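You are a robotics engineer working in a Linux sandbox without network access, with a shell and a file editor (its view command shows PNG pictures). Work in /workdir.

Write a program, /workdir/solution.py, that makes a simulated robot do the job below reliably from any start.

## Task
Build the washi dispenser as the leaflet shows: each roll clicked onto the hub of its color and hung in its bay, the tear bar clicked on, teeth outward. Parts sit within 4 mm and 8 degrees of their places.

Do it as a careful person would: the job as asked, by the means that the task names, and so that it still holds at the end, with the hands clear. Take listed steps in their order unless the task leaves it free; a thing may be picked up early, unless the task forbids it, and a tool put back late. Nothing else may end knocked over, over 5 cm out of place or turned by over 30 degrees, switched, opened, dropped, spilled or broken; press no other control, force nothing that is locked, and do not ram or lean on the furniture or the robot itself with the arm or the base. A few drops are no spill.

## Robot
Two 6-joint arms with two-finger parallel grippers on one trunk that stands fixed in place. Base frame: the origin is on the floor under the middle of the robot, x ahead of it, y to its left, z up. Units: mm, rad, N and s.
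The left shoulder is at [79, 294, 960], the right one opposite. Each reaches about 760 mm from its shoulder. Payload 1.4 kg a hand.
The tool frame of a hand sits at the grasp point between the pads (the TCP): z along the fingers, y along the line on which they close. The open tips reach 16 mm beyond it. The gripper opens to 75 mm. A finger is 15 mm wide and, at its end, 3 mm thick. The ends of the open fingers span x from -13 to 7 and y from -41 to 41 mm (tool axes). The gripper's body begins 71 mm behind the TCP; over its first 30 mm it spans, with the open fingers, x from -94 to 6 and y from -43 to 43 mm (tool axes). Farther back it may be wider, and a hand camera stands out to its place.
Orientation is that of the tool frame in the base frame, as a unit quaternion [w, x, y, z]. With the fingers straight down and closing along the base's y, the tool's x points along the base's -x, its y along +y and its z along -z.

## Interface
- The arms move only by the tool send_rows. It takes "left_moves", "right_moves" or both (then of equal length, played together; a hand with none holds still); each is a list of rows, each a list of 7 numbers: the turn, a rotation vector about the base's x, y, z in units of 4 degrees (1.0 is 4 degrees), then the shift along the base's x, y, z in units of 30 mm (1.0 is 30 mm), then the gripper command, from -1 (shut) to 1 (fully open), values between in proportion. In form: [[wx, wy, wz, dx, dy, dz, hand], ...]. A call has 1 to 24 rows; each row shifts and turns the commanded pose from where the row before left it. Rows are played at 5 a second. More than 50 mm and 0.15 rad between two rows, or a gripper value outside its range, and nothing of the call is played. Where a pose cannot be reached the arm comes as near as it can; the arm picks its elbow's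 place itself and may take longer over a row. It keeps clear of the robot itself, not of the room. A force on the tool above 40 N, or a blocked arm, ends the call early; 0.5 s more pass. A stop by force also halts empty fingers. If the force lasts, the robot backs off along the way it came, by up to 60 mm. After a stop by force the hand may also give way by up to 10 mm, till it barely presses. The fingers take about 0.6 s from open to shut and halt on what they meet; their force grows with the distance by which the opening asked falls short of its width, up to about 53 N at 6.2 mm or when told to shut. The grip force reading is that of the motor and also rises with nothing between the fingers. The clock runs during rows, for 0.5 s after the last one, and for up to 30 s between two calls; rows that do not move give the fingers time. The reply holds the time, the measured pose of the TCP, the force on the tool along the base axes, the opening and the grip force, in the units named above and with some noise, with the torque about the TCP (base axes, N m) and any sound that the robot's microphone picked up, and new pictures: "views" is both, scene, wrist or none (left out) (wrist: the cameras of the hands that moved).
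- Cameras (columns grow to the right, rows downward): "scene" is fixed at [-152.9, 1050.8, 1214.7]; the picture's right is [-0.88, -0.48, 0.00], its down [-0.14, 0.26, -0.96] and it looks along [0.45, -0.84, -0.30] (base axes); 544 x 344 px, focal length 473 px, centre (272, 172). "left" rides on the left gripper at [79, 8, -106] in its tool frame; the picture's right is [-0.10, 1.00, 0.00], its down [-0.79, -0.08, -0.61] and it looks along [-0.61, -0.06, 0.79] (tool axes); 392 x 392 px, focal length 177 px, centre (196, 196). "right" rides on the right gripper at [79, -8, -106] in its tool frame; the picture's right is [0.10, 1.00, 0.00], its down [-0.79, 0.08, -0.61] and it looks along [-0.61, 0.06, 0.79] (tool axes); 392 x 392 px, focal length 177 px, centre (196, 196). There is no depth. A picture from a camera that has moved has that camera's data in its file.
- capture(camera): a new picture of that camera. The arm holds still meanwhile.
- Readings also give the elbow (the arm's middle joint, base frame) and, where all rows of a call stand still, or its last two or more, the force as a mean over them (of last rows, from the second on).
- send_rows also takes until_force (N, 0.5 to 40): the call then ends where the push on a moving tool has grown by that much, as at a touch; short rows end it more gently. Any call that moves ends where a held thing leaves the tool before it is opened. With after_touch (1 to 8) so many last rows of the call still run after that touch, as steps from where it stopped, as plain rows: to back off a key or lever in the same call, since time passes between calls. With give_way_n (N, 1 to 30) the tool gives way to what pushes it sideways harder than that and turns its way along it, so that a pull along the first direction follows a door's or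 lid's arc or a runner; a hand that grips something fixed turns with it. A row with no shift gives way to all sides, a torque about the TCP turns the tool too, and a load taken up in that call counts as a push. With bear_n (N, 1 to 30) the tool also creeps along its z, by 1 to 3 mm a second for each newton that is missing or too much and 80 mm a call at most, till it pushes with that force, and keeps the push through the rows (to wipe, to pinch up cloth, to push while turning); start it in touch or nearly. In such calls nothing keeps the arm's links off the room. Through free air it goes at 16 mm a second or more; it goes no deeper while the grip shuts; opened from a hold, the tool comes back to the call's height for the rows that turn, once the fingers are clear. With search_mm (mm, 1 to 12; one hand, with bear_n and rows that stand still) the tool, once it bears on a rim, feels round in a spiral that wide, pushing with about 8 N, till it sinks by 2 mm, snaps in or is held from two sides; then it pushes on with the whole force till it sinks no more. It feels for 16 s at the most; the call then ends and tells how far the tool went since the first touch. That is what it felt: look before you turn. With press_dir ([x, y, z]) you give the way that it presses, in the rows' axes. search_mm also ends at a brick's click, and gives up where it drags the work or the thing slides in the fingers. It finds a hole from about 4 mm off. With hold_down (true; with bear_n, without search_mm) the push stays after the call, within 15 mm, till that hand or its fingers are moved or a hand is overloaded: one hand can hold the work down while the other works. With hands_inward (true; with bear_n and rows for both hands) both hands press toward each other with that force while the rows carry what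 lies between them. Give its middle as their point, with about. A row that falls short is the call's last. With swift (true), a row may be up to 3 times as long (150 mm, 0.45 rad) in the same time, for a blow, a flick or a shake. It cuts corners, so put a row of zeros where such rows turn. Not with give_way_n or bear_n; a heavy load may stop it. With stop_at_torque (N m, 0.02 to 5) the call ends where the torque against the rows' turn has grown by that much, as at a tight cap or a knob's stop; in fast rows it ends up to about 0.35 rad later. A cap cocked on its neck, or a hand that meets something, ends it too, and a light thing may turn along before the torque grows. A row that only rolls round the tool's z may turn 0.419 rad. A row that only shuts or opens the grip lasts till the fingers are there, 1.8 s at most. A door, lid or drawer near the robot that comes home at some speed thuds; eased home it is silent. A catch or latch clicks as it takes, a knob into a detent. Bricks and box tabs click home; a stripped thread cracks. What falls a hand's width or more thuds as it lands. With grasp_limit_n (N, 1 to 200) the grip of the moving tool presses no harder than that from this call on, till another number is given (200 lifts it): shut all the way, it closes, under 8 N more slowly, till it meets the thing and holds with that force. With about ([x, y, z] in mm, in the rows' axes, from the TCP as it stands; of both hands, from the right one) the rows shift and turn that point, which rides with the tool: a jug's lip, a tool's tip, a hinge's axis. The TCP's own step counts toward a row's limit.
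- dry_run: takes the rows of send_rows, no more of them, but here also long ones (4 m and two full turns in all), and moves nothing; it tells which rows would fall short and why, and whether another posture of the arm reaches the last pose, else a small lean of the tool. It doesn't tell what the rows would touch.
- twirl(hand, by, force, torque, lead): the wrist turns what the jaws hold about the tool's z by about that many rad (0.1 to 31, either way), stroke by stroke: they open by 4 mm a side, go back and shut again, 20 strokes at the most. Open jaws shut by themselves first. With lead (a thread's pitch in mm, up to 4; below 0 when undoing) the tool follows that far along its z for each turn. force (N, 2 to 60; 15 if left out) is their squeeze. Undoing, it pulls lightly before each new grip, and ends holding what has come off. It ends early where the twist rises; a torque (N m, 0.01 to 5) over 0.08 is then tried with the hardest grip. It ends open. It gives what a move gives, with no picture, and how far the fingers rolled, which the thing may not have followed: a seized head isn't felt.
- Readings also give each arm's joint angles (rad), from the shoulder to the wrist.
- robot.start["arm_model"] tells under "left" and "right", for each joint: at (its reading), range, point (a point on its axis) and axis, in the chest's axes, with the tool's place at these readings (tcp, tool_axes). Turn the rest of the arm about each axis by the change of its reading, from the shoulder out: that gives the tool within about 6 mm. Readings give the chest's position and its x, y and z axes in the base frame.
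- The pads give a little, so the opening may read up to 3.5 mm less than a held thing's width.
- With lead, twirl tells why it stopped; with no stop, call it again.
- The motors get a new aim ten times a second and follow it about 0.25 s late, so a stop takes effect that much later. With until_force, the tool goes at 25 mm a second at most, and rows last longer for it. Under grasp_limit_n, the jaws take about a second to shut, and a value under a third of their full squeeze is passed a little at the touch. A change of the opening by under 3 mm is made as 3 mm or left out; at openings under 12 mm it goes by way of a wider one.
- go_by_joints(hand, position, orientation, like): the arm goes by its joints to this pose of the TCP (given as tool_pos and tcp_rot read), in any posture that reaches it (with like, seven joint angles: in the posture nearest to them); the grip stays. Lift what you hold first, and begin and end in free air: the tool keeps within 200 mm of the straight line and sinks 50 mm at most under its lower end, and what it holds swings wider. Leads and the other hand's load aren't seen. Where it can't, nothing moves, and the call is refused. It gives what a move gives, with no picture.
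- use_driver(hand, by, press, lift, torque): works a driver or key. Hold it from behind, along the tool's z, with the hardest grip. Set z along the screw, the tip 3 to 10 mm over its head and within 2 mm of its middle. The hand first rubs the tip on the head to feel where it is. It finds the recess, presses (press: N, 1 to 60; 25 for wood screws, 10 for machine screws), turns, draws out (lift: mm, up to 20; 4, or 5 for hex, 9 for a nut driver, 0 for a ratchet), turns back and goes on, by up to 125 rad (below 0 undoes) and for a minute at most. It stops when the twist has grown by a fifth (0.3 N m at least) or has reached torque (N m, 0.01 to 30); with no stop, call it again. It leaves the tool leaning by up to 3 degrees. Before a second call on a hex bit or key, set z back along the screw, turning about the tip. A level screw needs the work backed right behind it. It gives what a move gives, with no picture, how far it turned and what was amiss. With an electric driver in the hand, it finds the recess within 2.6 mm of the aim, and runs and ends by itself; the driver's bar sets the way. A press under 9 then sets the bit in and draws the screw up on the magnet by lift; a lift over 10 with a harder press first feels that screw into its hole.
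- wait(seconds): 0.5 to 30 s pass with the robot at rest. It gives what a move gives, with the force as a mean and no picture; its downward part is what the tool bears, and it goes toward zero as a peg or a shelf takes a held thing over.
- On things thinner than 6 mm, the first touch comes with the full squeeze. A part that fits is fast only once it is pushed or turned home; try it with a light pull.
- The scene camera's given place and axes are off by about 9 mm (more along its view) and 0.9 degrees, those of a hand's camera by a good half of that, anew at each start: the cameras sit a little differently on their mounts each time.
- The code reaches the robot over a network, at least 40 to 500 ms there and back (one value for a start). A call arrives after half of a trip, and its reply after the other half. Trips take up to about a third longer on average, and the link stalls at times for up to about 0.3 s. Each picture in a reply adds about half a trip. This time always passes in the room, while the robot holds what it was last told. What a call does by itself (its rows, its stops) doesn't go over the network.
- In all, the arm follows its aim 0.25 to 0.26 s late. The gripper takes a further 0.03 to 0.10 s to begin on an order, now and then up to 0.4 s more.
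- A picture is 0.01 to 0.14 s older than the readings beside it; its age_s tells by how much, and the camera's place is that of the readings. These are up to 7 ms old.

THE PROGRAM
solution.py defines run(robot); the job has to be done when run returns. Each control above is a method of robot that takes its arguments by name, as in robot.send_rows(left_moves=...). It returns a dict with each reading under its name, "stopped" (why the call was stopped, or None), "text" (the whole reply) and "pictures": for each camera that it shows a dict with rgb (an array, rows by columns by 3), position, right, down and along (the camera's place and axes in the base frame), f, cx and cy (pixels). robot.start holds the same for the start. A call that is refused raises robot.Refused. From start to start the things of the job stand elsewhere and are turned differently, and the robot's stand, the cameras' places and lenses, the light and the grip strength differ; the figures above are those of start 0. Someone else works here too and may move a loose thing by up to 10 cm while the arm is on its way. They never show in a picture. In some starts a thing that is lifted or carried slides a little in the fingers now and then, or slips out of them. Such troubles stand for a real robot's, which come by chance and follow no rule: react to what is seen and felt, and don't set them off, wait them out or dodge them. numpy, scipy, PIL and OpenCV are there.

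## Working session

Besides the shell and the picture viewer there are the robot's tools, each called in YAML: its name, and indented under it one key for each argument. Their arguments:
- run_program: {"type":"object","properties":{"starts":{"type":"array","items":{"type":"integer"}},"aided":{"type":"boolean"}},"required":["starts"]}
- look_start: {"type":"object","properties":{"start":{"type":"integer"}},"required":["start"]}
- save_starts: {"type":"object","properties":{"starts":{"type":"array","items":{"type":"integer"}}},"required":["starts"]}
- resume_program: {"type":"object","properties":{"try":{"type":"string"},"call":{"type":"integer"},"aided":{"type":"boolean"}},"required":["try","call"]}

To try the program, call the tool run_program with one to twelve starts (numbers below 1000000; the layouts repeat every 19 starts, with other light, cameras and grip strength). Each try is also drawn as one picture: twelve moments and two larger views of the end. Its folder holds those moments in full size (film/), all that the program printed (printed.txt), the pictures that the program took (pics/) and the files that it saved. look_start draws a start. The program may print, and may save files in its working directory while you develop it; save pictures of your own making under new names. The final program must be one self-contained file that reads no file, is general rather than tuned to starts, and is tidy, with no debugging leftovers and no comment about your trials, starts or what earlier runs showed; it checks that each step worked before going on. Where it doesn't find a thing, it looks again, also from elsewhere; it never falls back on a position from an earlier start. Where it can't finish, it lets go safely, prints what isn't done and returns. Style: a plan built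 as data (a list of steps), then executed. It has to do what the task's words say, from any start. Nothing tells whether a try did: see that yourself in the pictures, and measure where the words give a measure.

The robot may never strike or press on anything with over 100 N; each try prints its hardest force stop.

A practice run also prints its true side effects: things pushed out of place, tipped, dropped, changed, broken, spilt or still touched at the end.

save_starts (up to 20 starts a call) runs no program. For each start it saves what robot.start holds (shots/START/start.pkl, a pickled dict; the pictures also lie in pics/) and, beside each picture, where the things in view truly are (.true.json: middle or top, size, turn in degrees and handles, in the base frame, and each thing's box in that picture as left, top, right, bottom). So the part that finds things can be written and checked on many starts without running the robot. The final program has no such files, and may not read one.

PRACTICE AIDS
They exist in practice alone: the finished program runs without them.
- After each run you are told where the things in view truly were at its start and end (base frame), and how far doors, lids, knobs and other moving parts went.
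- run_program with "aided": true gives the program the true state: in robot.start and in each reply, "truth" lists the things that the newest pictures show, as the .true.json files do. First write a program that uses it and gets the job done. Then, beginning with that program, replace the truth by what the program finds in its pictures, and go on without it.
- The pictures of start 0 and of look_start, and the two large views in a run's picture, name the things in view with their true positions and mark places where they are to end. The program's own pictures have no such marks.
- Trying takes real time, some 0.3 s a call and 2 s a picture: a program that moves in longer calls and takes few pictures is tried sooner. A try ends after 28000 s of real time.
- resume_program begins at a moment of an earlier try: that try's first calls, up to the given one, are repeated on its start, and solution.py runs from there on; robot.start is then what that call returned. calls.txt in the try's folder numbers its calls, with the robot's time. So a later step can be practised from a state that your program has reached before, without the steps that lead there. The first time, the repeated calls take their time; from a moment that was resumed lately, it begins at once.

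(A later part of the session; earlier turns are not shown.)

```bash
cd /workdir; cat src/10_math.py src/20_picture.py
```

```text
import copy
import functools
import itertools
from collections import Counter, namedtuple

import cv2
import numpy as np
from scipy.ndimage import gaussian_filter1d
from scipy.optimize import least_squares
from scipy.spatial import ConvexHull
from scipy.spatial.transform import Rotation

X, Y, Z = np.eye(3)
inv = np.linalg.inv
norm = np.linalg.norm


class Trouble(Exception):
    """A step did not work out; the caller looks again and retries or gives up."""


# ---------------------------------------------------------------- poses

def unit(v):
    return v / (norm(v, axis=-1, keepdims=True) + 1e-12)


def turn(v):
    """Rotation matrices of rotation vectors."""
    v = np.asarray(v, float)
    return cv2.Rodrigues(v)[0] if v.ndim == 1 else Rotation.from_rotvec(v).as_matrix()


def turn_of(R):
    return Rotation.from_matrix(R).as_rotvec()


def about(axis, degrees):
    return turn(axis * np.radians(degrees))


def pose(R=None, p=None):
    T = np.eye(4)
    if R is not None:
        T[:3, :3] = R
    if p is not None:
        T[:3, 3] = p
    return T


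def apply(T, P):
    return np.asarray(P, float) @ T[:3, :3].T + T[:3, 3]


def apply_all(poses, P):
    poses = np.asarray(poses)
    return P @ poses[:, :3, :3].transpose(0, 2, 1) + poses[:, None, :3, 3]


def shifted(T, d):
    return pose(T[:3, :3], T[:3, 3] + d)


def nudged(T, d):
    """T shifted by d[:3] and turned about its own origin by d[3:], both in world axes."""
    return pose(turn(d[3:]) @ T[:3, :3], T[:3, 3] + d[:3])


def gap(T, T0):
    """The nudge that takes T0 to T."""
    return np.r_[T[:3, 3] - T0[:3, 3], turn_of(T[:3, :3] @ T0[:3, :3].T)]


def spread(mm, degrees):
    return np.array([mm] * 3 + [np.radians(degrees)] * 3)


def angle_about(axis, a, b):
    """Signed angle from a to b as seen along the axis."""
    along = (a * axis).sum(-1) * (b * axis).sum(-1)
    return np.arctan2((np.cross(a, b) * axis).sum(-1), (a * b).sum(-1) - along)


def heading(v):
    return np.degrees(np.arctan2(v[1], v[0]))


def wrap(degrees):
    return (degrees + 180) % 360 - 180


def aim(yaw, lean=0.0, side=0.0):
    """Hand orientation: camera behind the heading yaw, fingers leaning ahead by lean."""
    return about(Z, yaw) @ about(Y, -lean) @ about(X, side) @ np.diag([-1.0, 1.0, -1.0])


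def with_axis(axis, p):
    """A pose at p whose z is the given axis."""
    axis = unit(np.asarray(axis, float))
    x = unit(np.cross(Y if abs(axis[1]) < 0.9 else X, axis))
    return pose(np.c_[x, np.cross(axis, x), axis], p)


# ---------------------------------------------------------------- kinematics

class Chain:
    """One arm's six joints in the base frame, as the robot describes them."""

    JOINTS = [0, 1, 3, 4, 5, 6]

    def __init__(self, start, side):
        model = start["arm_model"][side]
        chest = pose(np.array(start["chest axes"]).T, start["chest position"])
        self.at = np.array(model["at"])[self.JOINTS]
        self.limits = np.array(model["range"])[self.JOINTS]
        self.points = apply(chest, np.array(model["point"])[self.JOINTS])
        self.axes = unit(np.array(model["axis"])[self.JOINTS] @ chest[:3, :3].T)
        R = turn(turn_of(chest[:3, :3] @ np.array(model["tool_axes"]).T))
        self.tool = pose(R, apply(chest, model["tcp"]))
        p, a = self.points, self.axes
        self.wrist = p[5] + a[5] * ((p[4] - p[5]) @ a[5])

    def forward(self, q):
        """The tool's pose, and the joints' points and axes."""
        T, points, axes = np.eye(4), [], []
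        for p, a, angle in zip(self.points, self.axes, q - self.at):
            points.append(T[:3, :3] @ p + T[:3, 3])
            axes.append(T[:3, :3] @ a)
            R = turn(a * angle)
            T = T @ pose(R, p - R @ p)
        return T @ self.tool, np.array(points), np.array(axes)

    def inverse(self, T):
        """Joint angles for a stack of poses, and how far each is from any limit (rad)."""
        p, a = self.points, self.axes
        n = a[1]

        def spin(axis, angle, v):
            return np.einsum("nij,nj->ni", turn(axis * angle[:, None]), v + np.zeros((len(T), 3)))

        D = T @ inv(self.tool)
        wrist = D[:, :3, :3] @ self.wrist + D[:, :3, 3] - p[0]
        t0 = angle_about(a[0], self.wrist - p[0], wrist)
        wrist = spin(a[0], -t0, wrist) + p[0]
        roll_axis = spin(a[0], -t0, D[:, :3, :3] @ a[5])
        pitch = angle_about(n, np.cross(n, a[5]), np.cross(n, roll_axis))
        t4 = angle_about(a[4], a[5], spin(n, -pitch, roll_axis))
        rest = spin(a[4], -t4, spin(n, -pitch, spin(a[0], -t0, D[:, :3, :3] @ a[4])))
        t5 = angle_about(a[5], a[4], rest)
        reach = wrist + spin(n, pitch, p[3] - self.wrist) - p[1]
        upper, fore = p[2] - p[1], p[3] - p[2]
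        cos = ((reach ** 2).sum(1) - upper @ upper - fore @ fore) / (2 * norm(upper) * norm(fore))
        bend = angle_about(n, upper, fore)
        t2 = np.sign(bend) * np.arccos(np.clip(cos, -1, 1)) - bend
        t1 = angle_about(n, upper + spin(n, t2, fore), reach)
        turns = np.c_[t0, t1, t2 * (a[2] @ n), (pitch - t1 - t2) * (a[3] @ n), t4, t5]
        middle = self.limits.mean(1)
        q = (self.at + turns - middle + np.pi) % (2 * np.pi) - np.pi + middle
        room = np.minimum(q - self.limits[:, 0], self.limits[:, 1] - q).min(1)
        stretch = np.arccos(np.clip(cos, -1, 1)) - 0.3 - np.maximum(cos - 1, 0)
        return q, np.minimum(room, stretch)

    def weight_torques(self, q):
        """Rough gravity torque on each joint (N m); the joints sag in proportion."""
        T, p, a = self.forward(q)
        centres = np.array([(p[1] + p[2]) / 2, (p[2] + p[3]) / 2, p[4], p[5], apply(T, [-40, 0, -90])])
        load = np.array([1.2, 1.0, 0.4, 0.4, 0.7]) * 9.81e-3 * np.triu(np.ones((6, 6)))[:, 1:]
        lever = load @ centres - load.sum(1)[:, None] * p
        return a[:, 1] * lever[:, 0] - a[:, 0] * lever[:, 1]


# ---------------------------------------------------------------- pictures and the mat

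MAT = np.array([170.0, 340.0])       # half sizes; the world frame is the middle of the mat's top
GRID = np.array([150.0, 320.0])      # half sizes of the printed grid
MAT_HEIGHT = 748.0
HUES = {"pink": (312, 356, 0.18), "yellow": (40.5, 70, 0.38), "green": (85, 172, 0.18),
        "purple": (255, 308, 0.18), "red": (348, 378, 0.45), "wood": (18, 44, 0.25)}   # from, to, least saturation


def read_at(image, uv, how=cv2.INTER_LINEAR):
    uv = np.asarray(uv, np.float32)
    flat = uv.reshape(-1, 2)
    rows = np.pad(flat, ((0, -len(flat) % 512 + 512), (0, 0))).reshape(-1, 512, 2)
    out = cv2.remap(image, rows, None, how, borderMode=cv2.BORDER_REPLICATE)
    return out.reshape(-1, *image.shape[2:])[:len(flat)].reshape(uv.shape[:-1] + image.shape[2:])


def camera_reading(data):
    R = np.array([data["right"], data["down"], data["along"]]).T
    return pose(turn(turn_of(R)), data["position"])


class Picture:
    """A camera picture with the camera's pose T in the world frame."""

    def __init__(self, data, T, arm=None):
        if arm:
            self.mount, self.width, self.held, self.hold = arm.mount, arm.width, arm.held, arm.hold
        self.rgb = np.ascontiguousarray(data["rgb"], np.uint8)
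        self.f, self.c = data["f"], np.array([data["cx"], data["cy"]]) - 0.5
        self.size = np.array(self.rgb.shape[1::-1])
        self.T, self.located, self.masks = T, False, {}
        self.tone = (self.rgb.astype(np.float32) / 255) ** 1.5
        self.soft = cv2.GaussianBlur(self.rgb.astype(np.float32), (0, 0), 0.7)
        r, g, b = np.moveaxis(self.soft, 2, 0)
        self.blue = (b - r > 0.15 * (b + r + 10)) & (g > 1.15 * r) & (b > 1.05 * g)

    @property
    def eye(self):
        return self.T[:3, 3]

    @property
    def tool(self):
        return self.T @ inv(self.mount)

    def mask(self, colour):
        if colour not in self.masks:
            hue, saturation, value = np.moveaxis(cv2.cvtColor(self.soft / 255, cv2.COLOR_RGB2HSV), 2, 0)
            low, high, least = HUES[colour]
            self.masks[colour] = ((hue - low) % 360 < high - low) & (saturation > least) & (value > 0.09)
        return self.masks[colour]

    def nearness(self, colour):
        """One on and beside the colour's area, and little farther away."""
        if ("near", colour) not in self.masks:
            away = cv2.distanceTransform((~self.mask(colour)).astype(np.uint8), cv2.DIST_L2, 3).clip(0, 20)
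            self.masks["near", colour] = 0.08 + 0.92 * np.exp(-(away / 2.2) ** 2)
        return self.masks["near", colour]

    def placed(self, T):
        """The same picture with its camera's pose given in another frame."""
        other = copy.copy(self)
        other.T = T
        return other

    def project(self, P):
        Q = (np.asarray(P, float) - self.eye) @ self.T[:3, :3]
        return Q[..., :2] / np.maximum(Q[..., 2:], 1.0) * self.f + self.c

    def rays(self, uv):
        d = (np.asarray(uv, float) - self.c) / self.f
        return np.concatenate([d, np.ones(d.shape[:-1] + (1,))], -1) @ self.T[:3, :3].T

    def on_plane(self, uv, z=0.0):
        d = self.rays(uv)
        return self.eye + d * (z - self.eye[2]) / np.minimum(d[..., 2:], -1e-3)

    def inside(self, uv, border=3):
        return ((uv > border) & (uv < self.size - 1 - border)).all(-1)

    def pixels(self):
        return np.dstack(np.meshgrid(np.arange(self.size[0]), np.arange(self.size[1])))

    def homography(self, T):
        K = np.array([[self.f, 0, self.c[0]], [0, self.f, self.c[1]], [0, 0, 1]])
        return K @ inv(T)[:3][:, [0, 1, 3]]


class MatFinder:
    """Finds a picture's camera pose from the mat's outline and its printed grid.

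    A mark is a pixel known to lie on the line where one world axis has a given value."""

    def __init__(self, pic):
        self.pic = pic
        self.pure = cv2.erode(pic.blue.astype(np.uint8), np.ones((5, 5))).astype(np.float32)
        level = np.log(pic.rgb.sum(2, dtype=np.float32) + 30)
        mean = cv2.GaussianBlur(level * self.pure, (0, 0), 2.5)
        mean /= cv2.GaussianBlur(self.pure, (0, 0), 2.5) + 1e-4
        self.ridges = np.clip(level - mean, -0.1, 0.15) * self.pure

    def outline(self, margin):
        """Pixels, with normals, where the blue area's hull meets the table."""
        pic = self.pic
        near = (np.abs(pic.on_plane(pic.pixels())[..., :2]) < MAT + margin).all(2)
        mask = cv2.morphologyEx((pic.blue & near).astype(np.uint8), cv2.MORPH_OPEN, np.ones((3, 3)))
        found = cv2.findContours(mask, cv2.RETR_EXTERNAL, cv2.CHAIN_APPROX_NONE)[0]
        found = [c for c in found if cv2.contourArea(c) > 300]
        if not found:
            return np.zeros((0, 2)), np.zeros((0, 2))
        hull = cv2.convexHull(np.vstack(found))
        P = np.vstack(found)[::2, 0].astype(float)
        P = P[[cv2.pointPolygonTest(hull, (u, v), True) < 2 for u, v in P]]
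        warmth = pic.soft[..., 0] - pic.soft[..., 2]
        smooth = cv2.GaussianBlur(warmth, (0, 0), 1.5)
        N = unit(read_at(np.dstack([cv2.Sobel(smooth, -1, 1, 0), cv2.Sobel(smooth, -1, 0, 1)]), P))
        Q = P[:, None] + np.arange(-2.5, 3.51, 0.25)[:, None] * N[:, None]
        profile = read_at(warmth, Q)
        half = (profile[:, :1] + profile[:, -1:]) / 2
        offset = 0.25 * np.clip((half - profile) / 4 + 0.5, 0, 1).sum(1) - 2.3
        keep = pic.inside(Q, 1).all(1) & (profile[:, -1] > 15)
        return (P + offset[:, None] * N)[keep], N[keep]

    def outline_marks(self, P, N, sigma):
        W = self.pic.on_plane(P)
        along = self.pic.on_plane(P + N[:, ::-1] * [-1, 1]) - W
        axis = (np.abs(along[:, 0]) > np.abs(along[:, 1])).astype(int)
        return np.c_[P, axis, np.sign(W[np.arange(len(W)), axis]) * MAT[axis], np.full(len(P), sigma)]

    def grid_marks(self, period, length):
        """One mark for each stretch of each grid line, from the picture seen from straight above."""
        pic, half = self.pic, GRID + 10
        H = pic.homography(pic.T) @ np.array([[0.5, 0, -half[0]], [0, 0.5, -half[1]], [0, 0, 1]])
        coords = [np.arange(-h, h, 0.5) for h in half]
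        size = (len(coords[0]), len(coords[1]))
        seen = H[2, 0] * np.arange(size[0]) + H[2, 1] * np.arange(size[1])[:, None] + H[2, 2] > 20
        seen &= (np.abs(coords[0]) < GRID[0] + 5) & (np.abs(coords[1]) < GRID[1] + 5)[:, None]
        ridges, pure = (cv2.warpPerspective(im, H, size, flags=cv2.INTER_LINEAR | cv2.WARP_INVERSE_MAP) * seen
                        for im in (self.ridges, self.pure))
        marks, n, reach = [], 2 * length, int(2 * min(0.45 * period, 9.5))
        for axis, lines in enumerate([np.arange(-GRID[0], GRID[0] + 1, period), np.arange(GRID[1], -GRID[1] - 1, -period)]):
            bands = size[1 - axis] // n
            value, weight = ((im.T if axis else im)[:bands * n].reshape(bands, n, -1) for im in (ridges, pure))
            total = weight.sum(1) + 1e-3
            middle = (weight * coords[1 - axis][:bands * n].reshape(bands, n, 1)).sum(1) / total
            column = (2 * (lines + half[axis])).astype(int)
            window = gaussian_filter1d(value.sum(1) / total, 1.2, axis=1)[:, column[:, None] + np.arange(-reach, reach + 1)]
            best = np.clip(window.argmax(2), 1, 2 * reach - 1)
            a, b, c = (np.take_along_axis(window, (best + o)[..., None], 2)[..., 0] for o in (-1, 0, 1))
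            offset = 0.5 * (best - reach + 0.5 * (a - c) / np.minimum(a - 2 * b + c, -1e-9))
            band, line = np.nonzero((b > 0.012) & (b > a) & (b > c) & (total[:, column] > n / 2))
            W = np.zeros((len(band), 3))
            W[:, axis], W[:, 1 - axis] = lines[line] + offset[band, line], middle[band, column[line]]
            sigma = np.clip(0.02 / b[band, line], 0.3, 2) * (1 if period == 10 else 2)
            marks.append(np.c_[pic.project(W), np.full(len(W), axis), lines[line], sigma])
        return np.vstack(marks)

    def misses(self, T, marks):
        H = inv(self.pic.homography(T))
        line = H[marks[:, 2].astype(int)] - marks[:, 3:4] * H[2]
        return ((line[:, :2] * marks[:, :2]).sum(1) + line[:, 2]) / norm(line[:, :2], axis=1)

    def settle(self, marks, guess, doubt, scale):
        """Moves the camera to fit the marks; returns the information matrix of its pose."""
        steps = spread(0.01, 0.005)
        for _ in range(3):
            T = self.pic.T
            r = self.misses(T, marks)
            J = np.array([self.misses(nudged(T, d), marks) - r for d in np.diag(steps)]).T / steps
            w = 1 / (1 + (r / scale) ** 2) ** 2 / marks[:, 4] ** 2
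            info = J.T @ (J * w[:, None]) + np.diag(doubt ** -2)
            self.pic.T = nudged(T, -np.linalg.solve(info, J.T @ (w * r) + gap(T, guess) / doubt ** 2))
        return info

    def locate(self, doubt):
        """Refines the picture's pose from a guess that is good to about doubt; None if it can't."""
        guess, rough = self.pic.T, doubt[0] > 4
        P, N = self.outline(70 if rough else 25)
        stages = [(50, 30, 6), (50, 30, 3), (50, 30, 1.5), (10, 20, 1), (10, 20, 0.6)]
        if rough and len(P):
            for scale in (40, 20, 10, 5, 2):
                self.settle(self.outline_marks(P, N, max(2, scale / 2)), guess, doubt, scale)
        for period, length, scale in stages:
            grid = self.grid_marks(period, length)
            info = self.settle(np.r_[grid, self.outline_marks(P, N, 2.0)], guess, doubt, scale)
        hits = np.abs(self.misses(self.pic.T, grid)) < 0.5
        plausible = (np.abs(gap(self.pic.T, guess)) < 4 * doubt).all()
        if doubt[0] > 10:
            border = self.outline_marks(P, N, 2.0)
            met = border[np.abs(self.misses(self.pic.T, border)) < 1.5, 2]
            plausible &= min(np.sum(met == 0), np.sum(met == 1)) > 12
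        if hits.sum() < 40 or hits.mean() < 0.7 or not plausible:
            self.pic.T = guess
            return None
        self.pic.located = True
        return info


def rough_mat_place(start):
    """Where the mat's middle lies in the base frame, from the blue in the first pictures."""
    xs, ys = np.arange(100, 900, 5.0), np.arange(-750, 750, 5.0)
    W = np.dstack(np.meshgrid(xs, ys, indexing="ij") + (np.full((len(xs), len(ys)), MAT_HEIGHT),))
    votes = np.zeros(W.shape[:2], np.float32)
    for data in start["pictures"].values():
        pic = Picture(data, camera_reading(data))
        wood = (pic.soft[..., 0] > 1.15 * pic.soft[..., 2]) & (pic.soft[..., 0] > 70)
        uv = pic.project(W)
        votes += read_at(pic.blue - 0.7 * wood.astype(np.float32), uv) * pic.inside(uv)
    score = cv2.blur(votes, (int(MAT[1] * 0.4), int(MAT[0] * 0.4)))
    return W[np.unravel_index(score.argmax(), score.shape)]
```

```bash
cd /workdir; cat src/30_shapes.py src/35_parts.py
```

```text
# ---------------------------------------------------------------- shapes

def box(xs, ys, zs):
    return np.array(list(itertools.product(xs, ys, zs)), float)


def prism(profile, xs):
    return np.array([(x, y, z) for x in xs for y, z in profile], float)


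def rectangle(ys, zs):
    return [(ys[0], zs[0]), (ys[1], zs[0]), (ys[1], zs[1]), (ys[0], zs[1])]


def line(a, b, step=3.0):
    """Rows of a point and a direction along a straight edge."""
    a, b = np.array(a, float), np.array(b, float)
    t = np.linspace(0, 1, max(1, int(norm(b - a) / step)) + 2)[1:-1, None]
    return np.c_[a + t * (b - a), np.tile(unit(b - a), (len(t), 1))]


def prism_lines(profile, xs):
    sides = list(zip(profile, profile[1:] + profile[:1]))
    return ([line((x, *a), (x, *b)) for x in xs for a, b in sides]
            + [line((xs[0], *a), (xs[1], *a)) for a in profile])


def circle(r, z, centre=(0, 0), count=None):
    a = np.linspace(0, 2 * np.pi, count or max(12, int(2.5 * r)), endpoint=False)
    return np.c_[centre[0] + r * np.cos(a), centre[1] + r * np.sin(a), z + 0 * a, -np.sin(a), np.cos(a), 0 * a]


def lathe(*circles):
    return np.vstack([circle(r, z, count=16)[:, :3] for r, z in circles])


def ring(radii, zs):
    corners = np.array([circle(r, z, count=16)[:, :3] for r in radii for z in zs])
    return [np.r_[corners[:, i], corners[:, i - 1]] for i in range(16)]


class Shape:
    """Convex blocks, the edges that show on them, and round walls (radius, foot, top) about z."""

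    def __init__(self, blocks, edges=(), walls=()):
        self.blocks, self.walls = blocks, walls
        self.edges = np.vstack([np.zeros((0, 6)), *edges])
        faces = [np.unique(ConvexHull(b).equations.round(4), axis=0) for b in blocks]
        self.faces = np.array([np.resize(f, (max(map(len, faces)), 4)) for f in faces], np.float32)
        self.corners = np.vstack(blocks)
        self.bounds = np.array([self.corners.min(0), self.corners.max(0)])

    def skin(self):
        """Points all over the blocks' edges, for finding how near the shape comes to another."""
        points = [self.corners]
        for block in self.blocks:
            for i, j in {tuple(sorted(pair)) for f in ConvexHull(block).simplices for pair in itertools.combinations(f, 2)}:
                length = norm(block[i] - block[j])
                if length > 8:
                    points.append(line(block[i], block[j], 6 if length < 45 else 18)[:, :3])
        points = np.vstack(points)
        return points[np.unique((points / 4).round(), axis=0, return_index=True)[1]]

    def heights(self, P):
        flat = self.faces.reshape(-1, 4)
        return (np.asarray(P, np.float32) @ flat[:, :3].T + flat[:, 3]).reshape(-1, *self.faces.shape[:2])

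    def distance(self, P):
        """At most the distance of each point from the shape; below zero inside."""
        d = np.maximum(self.bounds[0] - P, P - self.bounds[1]).max(-1)
        near = d < 25
        d[near] = np.maximum(d[near], self.heights(P[near]).max(2).min(1))
        return d

    def between(self, P, eye):
        """A quick test whether the shape can be in the way at all."""
        return bool(((np.maximum(P.max(0), eye) > self.bounds[0]) & (np.minimum(P.min(0), eye) < self.bounds[1])).all())

    def hides(self, P, eye, grow=-0.4):
        start, end = self.heights(P) - grow, self.heights(eye) - grow
        t = start / np.where(start == end, 1e-9, start - end)
        enter = np.where(start > end, t, 0).max(2).clip(0)
        leave = np.where(start <= end, np.where(start == end, -start * 1e9, t), 1).min(2).clip(None, 1)
        return (enter < leave).any(1)

    def outline(self, eye):
        """The edges that show from the eye."""
        edges = [self.edges]
        for r, foot, top in self.walls:
            for sign in (-1, 1):
                a = np.arctan2(eye[1], eye[0]) + sign * np.arccos(min(1, r / (norm(eye[:2]) + 1e-6)))
                edges.append(line((r * np.cos(a), r * np.sin(a), foot), (r * np.cos(a), r * np.sin(a), top), 2))
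        edges = np.vstack(edges)
        return edges[~self.hides(edges[:, :3], eye)]

    def paint(self, pic, T):
        mask = np.zeros(pic.size[::-1], np.uint8)
        for block in self.blocks:
            W = apply(T, block)
            if ((W - pic.eye) @ pic.T[:3, 2]).min() > 10:
                cv2.fillConvexPoly(mask, cv2.convexHull((pic.project(W) * 8).round().astype(np.int32)), 1, shift=3)
        return mask > 0


TIP = 16.0
FINGER = [(TIP, -6.9, 5.8, 2.8), (-10, -30.3, 5.6, 7.5), (-40, -57.4, 5.9, 19.7), (-71, -94, 6, 28)]


@functools.lru_cache(None)
def fingers(opening):
    """Both fingers in the tool frame; FINGER lists a finger's z, back, front and thickness."""
    blocks, edges = [], []
    for s in (-1, 1):
        cuts = [box((back, front), (s * (opening / 2 + 0.05 * (TIP - z) - 0.1), s * (opening / 2 + thick)), (z,))
                for z, back, front, thick in FINGER]
        blocks += [np.r_[a, b] for a, b in zip(cuts, cuts[1:])]
        edges += [line(cuts[0][0], cuts[0][2], 5), line(cuts[0][0], cuts[1][0]), line(cuts[0][3], cuts[1][3]),
                  line(cuts[1][0], (cuts[1][0] + cuts[2][0]) / 2), line(cuts[1][3], cuts[2][3])]
    return Shape(blocks, edges)


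@functools.lru_cache(None)
def hand(opening):
    """The fingers with the gripper's body, the wrist, and the camera on its stick."""
    wide = max(45, opening / 2 + 30)
    return Shape(fingers(opening).blocks + [
        box((-94, 6), (-wide, wide), (-100, -71)), box((-88, 0), (-42, 42), (-190, -100)),
        box((62, 96), (-24, 24), (-128, -92)), box((0, 70), (-15, 15), (-150, -115))])


# ---------------------------------------------------------------- fitting shapes to pictures

Fit = namedtuple("Fit", "T support info")


def find_edges(pic, uv, N, reach, colour):
    """For each pixel, how far along its normal the likeliest edge (of that colour) lies, and how strong it is."""
    t = np.arange(-reach - 2, reach + 2.1, 0.5)
    Q = uv[:, None] + t[:, None] * N[:, None]
    along = (N[:, ::-1] * [-1, 1])[:, None]
    profile = read_at(pic.tone, np.array([Q - along, Q, Q + along]), cv2.INTER_CUBIC).mean(0)
    slope = norm(gaussian_filter1d(profile, 0.9, axis=1, order=1), axis=2)
    slope /= np.sqrt(profile.mean((1, 2)) + 0.03)[:, None]
    a, b, c = slope[:, 2:-4], slope[:, 3:-3], slope[:, 4:-2]
    peaks = b * (b >= a) * (b > c)
    if colour:
        peaks = np.minimum(peaks, 0.1) * read_at(pic.nearness(colour), Q[:, 3:-3]) + 0.02 * peaks
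    best = np.arange(len(uv)), (np.sqrt(peaks) * np.exp(-0.5 * (t[3:-3] / reach) ** 2)).argmax(1)
    a, b, c = a[best], b[best], c[best]
    offset = t[3:-3][best[1]] + 0.25 * np.clip((a - c) / np.minimum(a - 2 * b + c, -1e-9), -1, 1)
    return offset, np.clip((peaks[best] - 0.01) / 0.05, 0, 1)


def edge_rows(pic, edges, T, reach, colour=None):
    """Per edge point: how a nudge of T moves it across itself in the picture, its miss and its weight."""
    W = apply(T, edges[:, :3])
    uv = pic.project(W)
    N = unit(pic.project(W + 0.1 * edges[:, 3:] @ T[:3, :3].T) - uv)[:, ::-1] * [-1, 1]
    depth = (W - pic.eye) @ pic.T[:3, 2]
    seen = pic.inside(uv, 4) & (depth > 15)
    if not seen.any():
        return np.zeros((0, 8))
    W, uv, N, depth = W[seen], uv[seen], N[seen], depth[seen]
    G = np.c_[N * pic.f, -(N * (uv - pic.c)).sum(1)] @ pic.T[:3, :3].T / depth[:, None]
    return np.c_[G, np.cross(W - T[:3, 3], G), np.transpose(find_edges(pic, uv, N, reach, colour))]


def fit(outline, T, pics, doubt, reaches=(3, 2, 1.5, 1, 1), guess=None, colour=None):
    """Moves T, within about doubt of the guess, till the edges that outline(pic, T) gives meet the pictures'."""
    guess = T if guess is None else guess
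    prior = np.diag(doubt ** -2.0) if doubt.ndim == 1 else inv(doubt)
    for reach in reaches:
        rows = np.vstack([edge_rows(pic, outline(pic, T), T, reach, colour) for pic in pics])
        if len(rows) < 12:
            return Fit(T, 0.0, prior)
        J, miss, strength = rows[:, :6], rows[:, 6], rows[:, 7]
        trust = 10 * min(1, 40 * len(pics) / len(rows))
        step = np.zeros(6)
        for scale in (reach, reach / 2, reach / 3, reach / 3):
            w = trust * strength / (1 + ((miss - J @ step) / scale) ** 2) ** 2
            info = J.T @ (J * w[:, None]) + prior
            step = np.linalg.solve(info, J.T @ (w * miss) - prior @ gap(T, guess))
        T = nudged(T, step)
    return Fit(T, np.mean(strength / (1 + ((miss - J @ step) / 0.6) ** 2)), info)


def find_mount(pics, nominal):
    """The camera's true pose in the tool frame, from the fingers' outline in its pictures."""
    pics = [pic.placed(nominal) for pic in pics]

    def outline(pic, T):
        return fingers(round(pic.width)).edges

    shifts = box(np.arange(-16, 17), np.arange(-16, 17), (0,))[:, :2]
    grown = np.arange(0.86, 1.15, 0.02)
    contrast = 0
    for pic in pics:
        level = np.log(pic.soft.sum(2) + 40)
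        edges = outline(pic, None)
        uv = pic.project(edges[:, :3])
        N = unit(pic.project(edges[:, :3] + 0.1 * edges[:, 3:]) - uv)[:, ::-1] * [-1, 1]
        N *= np.sign(N[:, :1] * edges[:, 1:2] * (np.abs(edges[:, 1:2]) - pic.width / 2 - 2.5))
        Q = (uv - pic.c) * grown[:, None, None, None] + pic.c + shifts[:, None]
        contrast += np.clip(read_at(level, Q + 2 * N) - read_at(level, Q - 2 * N), -0.5, 0.5).mean(2)
    size, shift = np.unravel_index(np.argmax(contrast), contrast.shape)
    reach = norm(nominal[:3, 3] - TIP * Z) / grown[size]
    T = pose(p=nominal[:3, :3] @ np.r_[shifts[shift] * reach / pics[0].f, reach * (1 - grown[size])])
    found = fit(outline, T, pics, spread(6, 0.5), guess=np.eye(4))
    return inv(found.T) @ nominal, found.support


# ---------------------------------------------------------------- the parts

BAY_PITCH, DIVIDER_TOP = 31.0, 52.0
AXLE = np.array([0.0, 10.0, 40.0])      # of a hung hub, in the stand's frame
RAIL = np.array([0.0, -42.0, 32.0])     # middle of the rail's top, between its pegs
PEG = 50.0
HOLDER_TOP, HOLE = 8.5, 40.0
SEAT = HOLDER_TOP + 9.5                 # height of a hub's middle in the holder


def make_hub(drum=14.1, flange=18.5, face=12.2, shoulder=7.3, top=9.6, stub=2.9):
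    blocks = [lathe((flange, -9.5), (flange, -7.5)), lathe((drum, -7.5), (drum, shoulder), (face, top)),
              lathe((stub, -14.5), (stub, 14.5))]
    rims = [(flange, -9.5), (flange, -7.5), (drum, -7.5), (drum, shoulder), (face, top), (stub, 14.5), (stub, -14.5)]
    return Shape(blocks, [circle(r, z) for r, z in rims],
                 [(drum, -7.5, shoulder), (stub, top, 14.5), (stub, -14.5, -9.5)])


def make_roll(outer=22.05, core=14.3, half=7.5):
    return Shape(ring((core, outer), (-half, half)), [circle(r, z) for r in (core, outer) for z in (-half, half)],
                 [(outer, -half, half)])


def make_wheel(hub, roll):
    return Shape(hub.blocks + [lathe((22, -7.5), (22, 7.5))], [hub.edges, roll.edges], hub.walls + roll.walls)


def make_bar(length=67.0, back=7.0, front=-5.8, teeth=-10.2, height=8.3, hole=2.6, peg=PEG):
    body = rectangle((front, back), (0, height))
    edges = prism_lines(body, (-length, length)) + [line((-length, teeth, height), (length, teeth, height))]
    blade = box((-length, length), (teeth, front), (height - 1, height))
    return Shape([prism(body, (-length, length)), blade], edges + [circle(hole, height, (x, 0)) for x in (-peg, peg)])


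def make_stand():
    base, rail = rectangle((-50, 50), (4, 14)), rectangle((RAIL[1] - 7, RAIL[1] + 7), (14, RAIL[2]))
    blocks = [prism(base, (-71, 71)), prism(rail, (-67, 67))]
    edges = prism_lines(base, (-71, 71)) + prism_lines(rail, (-67, 67))
    half = [(33.8, 14), (18, DIVIDER_TOP), (6.9, DIVIDER_TOP), (4, 47), (4, 36)]
    left, right = ([(AXLE[1] + s * y, z) for y, z in half] for s in (-1, 1))
    for x in BAY_PITCH * np.arange(-2, 3):
        xs = (x - 5, x + 5)
        blocks += [prism(side + [(side[-1][0], 14)], xs) for side in (left, right)]
        blocks.append(box(xs, (AXLE[1] - 6, AXLE[1] + 6), (10, 36)))
        edges += prism_lines(left + right[::-1], xs)
    return Shape(blocks + [box((-60, 60), (-40, 40), (0, 4))], edges)


def make_holder(half=66.0, top=HOLDER_TOP, hole=4.0, apart=HOLE):
    plate = rectangle((-half, half), (0, top))
    holes = [circle(hole, top, c[:2], 24) for c in box((-apart, apart), (-apart, apart), (0,))]
    return Shape([prism(plate, (-half, half))], prism_lines(plate, (-half, half)) + holes)


HUB, ROLL, BAR, STAND, HOLDER = make_hub(), make_roll(), make_bar(), make_stand(), make_holder()
WHEEL = make_wheel(HUB, ROLL)
```

```bash
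cd /workdir; cat src/40_arm.py src/50_scene.py
```

```text
# ---------------------------------------------------------------- an arm

FULL_OPENING = 75.0


class Arm:
    """One arm, moved in the world frame.

    The readings come from the motors, so each located picture refines a model of their error:
    joint offsets and sag, the camera's mount and the mat's place before the robot."""

    DOUBT = np.r_[[0.04] * 6, [1e-5, 0.004, 0.004, 0.01, 0.01, 1e-5], spread(0.7, 0.4),
                  [15, 15, 6, 0.003, 0.003, 0.04]]

    def __init__(self, robot, side, mat_place):
        self.robot, self.side = robot, side
        self.chain = Chain(robot.start, side)
        self.mat_place = pose(p=mat_place)
        self.snapped = False        # set when a fit is heard to go home
        self.take(robot.start)
        self.command, self.trim = self.reading, np.zeros(6)
        self.opening = FULL_OPENING
        self.held, self.hold = None, None       # the thing in the fingers, and its pose in the tool frame
        first = robot.start["pictures"][side]
        self.mount = self.nominal_mount = inv(self.command) @ camera_reading(first)
        self.mount = find_mount([Picture(first, None, self)], self.nominal_mount)[0]
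        self.model, self.sightings = np.zeros(24), []
        self.last_fix = self.why = None

    # ---- what the arm knows of itself

    def take(self, reply):
        self.reply = reply
        self.snapped |= any(sound in str(reply.get("heard")) for sound in ("snap", "click"))
        w, x, y, z = reply[self.side + "_tcp_rot"]
        self.reading = pose(Rotation.from_quat([x, y, z, w]).as_matrix(), reply[self.side + "_tool_pos"])

    @property
    def width(self):
        return self.reply[self.side + "_width"]

    @property
    def force(self):
        return np.array(self.reply.get(self.side + "_mean force", self.reply[self.side + "_wrist_force"]))

    def state(self, reading):
        q = self.chain.inverse(reading[None])[0][0]
        return q, self.chain.weight_torques(q), inv(self.chain.forward(q)[0]) @ reading

    def modelled_camera(self, state, m):
        q, torques, rest = state
        tool = self.chain.forward(q + m[:6] + m[6:12] * torques)[0] @ rest
        return inv(nudged(self.mat_place, m[18:])) @ tool @ self.mount @ nudged(np.eye(4), m[12:18])

    def camera_at(self, reading):
        T = self.modelled_camera(self.state(reading), self.model)
        if self.last_fix is None:
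            return T
        away = norm(gap(reading, self.last_fix[0]) / spread(200, 50))
        return nudged(T, self.last_fix[1] * np.exp(-away ** 2))

    def tool_at(self, reading):
        return self.camera_at(reading) @ inv(self.mount)

    @property
    def tool(self):
        return self.tool_at(self.reading)

    @property
    def to_base(self):
        return nudged(self.mat_place, self.model[18:])

    @property
    def shoulder(self):
        return apply(inv(self.to_base), self.chain.points[0])

    def reading_for(self, T):
        """What the readings say when the tool truly is at T."""
        reading = self.to_base @ T
        for _ in range(4):
            reading = reading @ inv(self.tool_at(reading)) @ T
        return reading

    def room(self, poses):
        """How far the joints stay from their limits at each of these tool poses (rad)."""
        q, room = self.chain.inverse(self.to_base @ np.asarray(poses))
        q = q - self.model[:6]
        return np.minimum(room, np.minimum(q - self.chain.limits[:, 0], self.chain.limits[:, 1] - q).min(1))

    def learn(self, reading, T, info):
        noise = inv(info) + np.diag(spread(0.8, 0.15) ** 2)
        self.sightings.append((self.state(reading), T, np.linalg.cholesky(inv(noise)).T))
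        count = len(self.sightings)
        if count < 12 or (count < 60 and count % 6 == 0):
            def misfit(m):
                seen = [weight @ gap(T, self.modelled_camera(s, m)) for s, T, weight in self.sightings]
                return np.concatenate(seen + [m / self.DOUBT])
            self.model = least_squares(misfit, self.model, x_scale=self.DOUBT, loss="soft_l1", f_scale=2, max_nfev=4).x
        self.last_fix = reading, gap(T, self.modelled_camera(self.state(reading), self.model))

    def look(self, data=None):
        """A picture from this hand, located on the mat if enough of that shows."""
        if data is None:
            data = self.robot.capture(camera=self.side)["pictures"][self.side]
        self.reading = reading = camera_reading(data) @ inv(self.nominal_mount)
        pic = Picture(data, self.camera_at(reading), self)
        known = len(self.sightings)
        info = MatFinder(pic).locate(spread(2, 0.5) if known > 4 else spread(8, 2) if known else spread(15, 3))
        if info is not None:
            self.learn(reading, pic.T, info)
        return pic

    # ---- moving

    def send(self, steps, **options):
        """Plays nudges of the commanded pose; tells whether all of them were played."""
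        grip = float(np.clip(2 * self.opening / FULL_OPENING - 1, -1, 1))
        for first in range(0, len(steps), 24):
            part = steps[first:first + 24]
            rows = [[*map(float, d[3:] / np.radians(4)), *map(float, d[:3] / 30), grip] for d in part]
            self.take(self.robot.send_rows(**{self.side + "_moves": rows}, views="none", **options))
            self.why = self.reply["stopped"] or next((v for k, v in self.reply.items() if "out of reach" in k), None)
            if self.why:
                self.command, self.trim = self.reading, np.zeros(6)
                return False
            for d in part:
                self.command = nudged(self.command, d)
        return True

    def follow(self, poses, step=30.0, **options):
        """Moves the tool through these poses; a repeated pose is a pause."""
        steps, last = [], self.command
        for T in poses:
            target = nudged(self.reading_for(T), self.trim)
            d, last = gap(target, last), target
            count = max(1, int(np.ceil(max(norm(d[:3]) / step, norm(d[3:]) / min(0.005 * step, 0.14)))))
            steps += [d / count] * count
        return self.send(steps, **options)

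    def go(self, poses, step=30.0):
        if not self.follow(poses, step):
            raise Trouble("the %s hand was stopped on its way: %s" % (self.side, self.why))

    def way(self, A, B):
        """Tool poses from A to B with the joints turning evenly, but no lower than the straight line."""
        a, b = self.chain.inverse(self.to_base @ np.array([A, B]))[0]
        count = int(max(norm(A[:3, 3] - B[:3, 3]) / 22, np.abs(a - b).sum() / 0.15)) + 1
        poses = []
        for t in np.arange(1, count) / count:
            T = inv(self.to_base) @ self.chain.forward(a + t * (b - a))[0]
            T[2, 3] = max(T[2, 3], A[2, 3] + t * (B[2, 3] - A[2, 3]))
            poses.append(T)
        return poses + [B]

    def settle(self, T, within=0.5, tries=4):
        """In free air: goes to T and makes up for what the soft joints fall short."""
        self.go([T], step=12)
        for _ in range(tries):
            if norm(gap(T, self.tool) / spread(within, within * 0.7)) < 1:
                break
            self.trim = self.trim + 0.7 * gap(T, self.tool)
            self.go([T])

    def grip(self, opening, rest=3, **options):
        self.opening = opening
        return self.send([np.zeros(6)] * rest, **options)

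    def radial(self, p):
        return heading(np.asarray(p) - self.shoulder)

    def vantage(self, target, yaw, lean, distance):
        """The tool pose from which the camera sees the target well clear of the fingers."""
        R = aim(yaw, lean)
        sight = R @ about(Y, -15) @ Z
        return pose(R, np.asarray(target) - sight * distance - R @ self.mount[:3, 3])


# ---------------------------------------------------------------- finding things

CELL = 3.0
FIELD = np.dstack(np.meshgrid(np.arange(-240, 241, CELL), np.arange(-420, 421, CELL), indexing="ij"))
LYING = np.array([30, 30, 0.05, 1e-4, 1e-4, 0.5])     # doubt of a thing known to lie flat
ANYHOW = np.array([30, 30, 10, 0.5, 0.5, 0.5])
FLIP = pose(about(X, 180))


class Thing:
    def __init__(self, name, colour, shape):
        self.name, self.colour, self.shape = name, colour, shape
        self.T = None           # its pose in the world, once it has been seen
        self.sure = False       # whether the pictures since have borne that pose out

    @property
    def p(self):
        return self.T[:3, 3]

    @property
    def round(self):
        return self.shape in (HUB, ROLL, WHEEL)


def field_at(z):
    return np.dstack([FIELD, np.full(FIELD.shape[:2], z)])


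@functools.lru_cache(None)
def template(shape, yaw, z):
    """The shape's cut at height z as positive weights, with a negative rim around it."""
    reach = np.arange(-30, 31) * CELL if shape in (STAND, BAR, HOLDER) else np.arange(-11, 12) * CELL
    d = shape.distance(box(reach, reach, (z,)) @ about(Z, yaw)).reshape(len(reach), -1)
    inside, rim = d < 0, (d > 3) & (d < 12)
    return (inside / inside.sum() - 0.5 * rim / rim.sum()).astype(np.float32)


class Sight:
    """Finds one thing in a set of pictures; others are the shapes, with poses, that may hide it."""

    def __init__(self, thing, pics, others):
        self.thing, self.shape, self.pics, self.others = thing, thing.shape, pics, others

    def in_hand(self, pic):
        load = [(pic.held.shape, pic.tool @ pic.hold)] if pic.held not in (None, self.thing) else []
        return [(fingers(round(pic.width)), pic.tool)] + load

    def outline(self, pic, T):
        edges = self.shape.outline(apply(inv(T), pic.eye))
        W = apply(T, edges[:, :3])
        seen = pic.project(W)[:, 1] < 250
        for shape, place in self.others + self.in_hand(pic):
            eye, P = apply(inv(place), pic.eye), apply(inv(place), W[seen])
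            if len(P) and shape.between(P, eye):
                seen[seen] = ~shape.hides(P, eye, -0.4 if shape in (STAND, HOLDER) else 1.2)
        return edges[seen]

    def open_view(self, pic):
        view = ~np.any([shape.paint(pic, T) for shape, T in self.in_hand(pic)], 0)
        view[250:] = False
        return cv2.erode(view.astype(np.uint8), np.ones((5, 5))) > 0

    def votes(self, z):
        """How well the pictures agree that the thing's colour is there, over the table at height z."""
        total, count = 0, 0.3
        for pic in self.pics:
            colour = pic.mask(self.thing.colour).astype(np.float32)
            if self.thing.colour == "wood":
                ground = pic.on_plane(pic.pixels())[..., :2]
                colour *= 0.35 + 0.65 * (np.abs(ground) < MAT).all(2)
            W = field_at(z)
            uv = pic.project(W)
            seen = read_at(self.open_view(pic).astype(np.float32), uv) * pic.inside(uv)
            seen *= np.minimum(1, 300 / norm(W - pic.eye, axis=2)) ** 3
            total, count = total + seen * read_at(colour, uv), count + seen
        votes = (total / count).astype(np.float32)
        if self.shape is STAND:
            for shape, place in self.others:
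                if shape is HOLDER:
                    votes[shape.distance(apply(inv(place), field_at(5))) < 3] *= 0.35
        return votes

    def spots(self, count):
        """The likeliest rough poses."""
        cuts, heights, yaws = {
            HUB: ((-8.5, 0, 7), (14.5, 22, 37), (0,)), ROLL: ((6,), (7.5, 22), (0,)), WHEEL: ((0,), (14.5, 22, 40, 60), (0,)),
            BAR: ((7,), (0, 32), range(0, 180, 3)), STAND: ((11, 28, 47), (0,), range(0, 360, 5)),
            HOLDER: ((8,), (0,), range(-45, 45, 3))}[self.shape]
        votes = functools.lru_cache(None)(self.votes)
        layers = list(itertools.product(heights, yaws))
        scores = np.array([sum(cv2.filter2D(votes(z + cut), -1, template(self.shape, yaw, cut)) for cut in cuts)
                           for z, yaw in layers]) / len(cuts)
        found = []
        while len(found) < count and scores.max() > 0.12:
            layer, i, j = np.unravel_index(scores.argmax(), scores.shape)
            found.append(pose(about(Z, layers[layer][1]), [*FIELD[i, j], layers[layer][0]]))
            scores[:, norm(FIELD - FIELD[i, j], axis=2) < (25 if self.thing.round else 8)] = 0
        return found

    def overlap(self, T):
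        """How well the thing's silhouette at T and its colour's area cover each other."""
        both, either = 0, 1
        for pic in self.pics:
            body = self.shape.paint(pic, T)
            if not body.any():
                continue
            near = (cv2.dilate(body.astype(np.uint8), np.ones((9, 9))) > 0) & self.open_view(pic)
            for shape, place in self.others:
                if shape is not HOLDER and norm(place[:3, 3] - pic.eye) < norm(T[:3, 3] - pic.eye):
                    near &= ~shape.paint(pic, place)
            colour = pic.mask(self.thing.colour) & near
            both, either = both + (colour & body).sum(), either + (colour | body & near).sum()
        return both / either

    def best_pictures(self, T):
        pics = [pic for pic in self.pics if pic.inside(pic.project(T[:3, 3]), -30)]
        return sorted(pics, key=lambda pic: -len(self.outline(pic, T)) / norm(pic.eye - T[:3, 3]))[:3]

    def refine(self, T, doubt, reaches=(4, 3, 2, 1.5, 1, 1)):
        """The fitted pose and its quality, from 0 to 1."""
        pics = self.best_pictures(T)
        if not pics:
            return T, 0.0
        found = fit(self.outline, T, pics, doubt, reaches, colour=self.thing.round and self.thing.colour)
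        return found.T, np.sqrt(found.support * Sight(self.thing, pics, self.others).overlap(found.T))

    def whiteness(self, T):
        """How much brighter the bar's blade shows than the same strip behind its back."""
        strips = [apply(T, line((-60, y, 8.5), (60, y, 8.5))[:, :3]) for y in (-8.2, 9.2)]
        return sum(np.median(np.subtract(*(read_at(pic.soft, pic.project(P)).min(1) for P in strips)))
                   for pic in self.best_pictures(T))

    def refine_at_rest(self, T):
        """Tries the ways in which the thing may lie near T, the usual ones first."""
        p = T[:3, 3]
        if not self.thing.round:
            both = [self.refine(T @ pose(about(Z, a)), LYING) for a in (0, 180)]
            return max(both, key=lambda found: self.whiteness(found[0]) if self.shape is BAR else found[1])
        floor = -self.shape.bounds[0, 2]
        levels = (floor, floor + HOLDER_TOP) if self.shape is ROLL else (floor, SEAT, floor + HOLDER_TOP)
        flat = max((self.refine(pose(p=[*p[:2], z]), LYING) for z in levels), key=lambda found: found[1])
        best = flat[0], flat[1] + 0.03
        for tilts, enough in (((0, 18), 1 if self.shape is HUB else 0.6), ((55, 90, 125, 162), 0.65)):
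            if best[1] < enough:
                axes = [about(Z, a) @ about(Y, tilt) @ Z for tilt in tilts for a in range(0, 360 if tilt else 1, 60)]
                middle = best[0][:3, 3] if best[1] > 0.55 else p
                best = max([best] + [self.refine(with_axis(axis, middle), ANYHOW) for axis in axes], key=lambda found: found[1])
        return best

    def search(self):
        """The best pose and its quality, looking everywhere."""
        spots = self.spots(3) if self.pics else []
        tries = [self.refine(T, ANYHOW) if self.thing.round else self.refine_at_rest(T) for T in spots]
        T, quality = max(tries, key=lambda found: found[1], default=(None, 0.0))
        if self.thing.round and quality > 0.25:
            T, quality = self.refine_at_rest(T)
            if self.shape is ROLL and T[2, 2] < 0:
                T = T @ FLIP
        return T, quality
```

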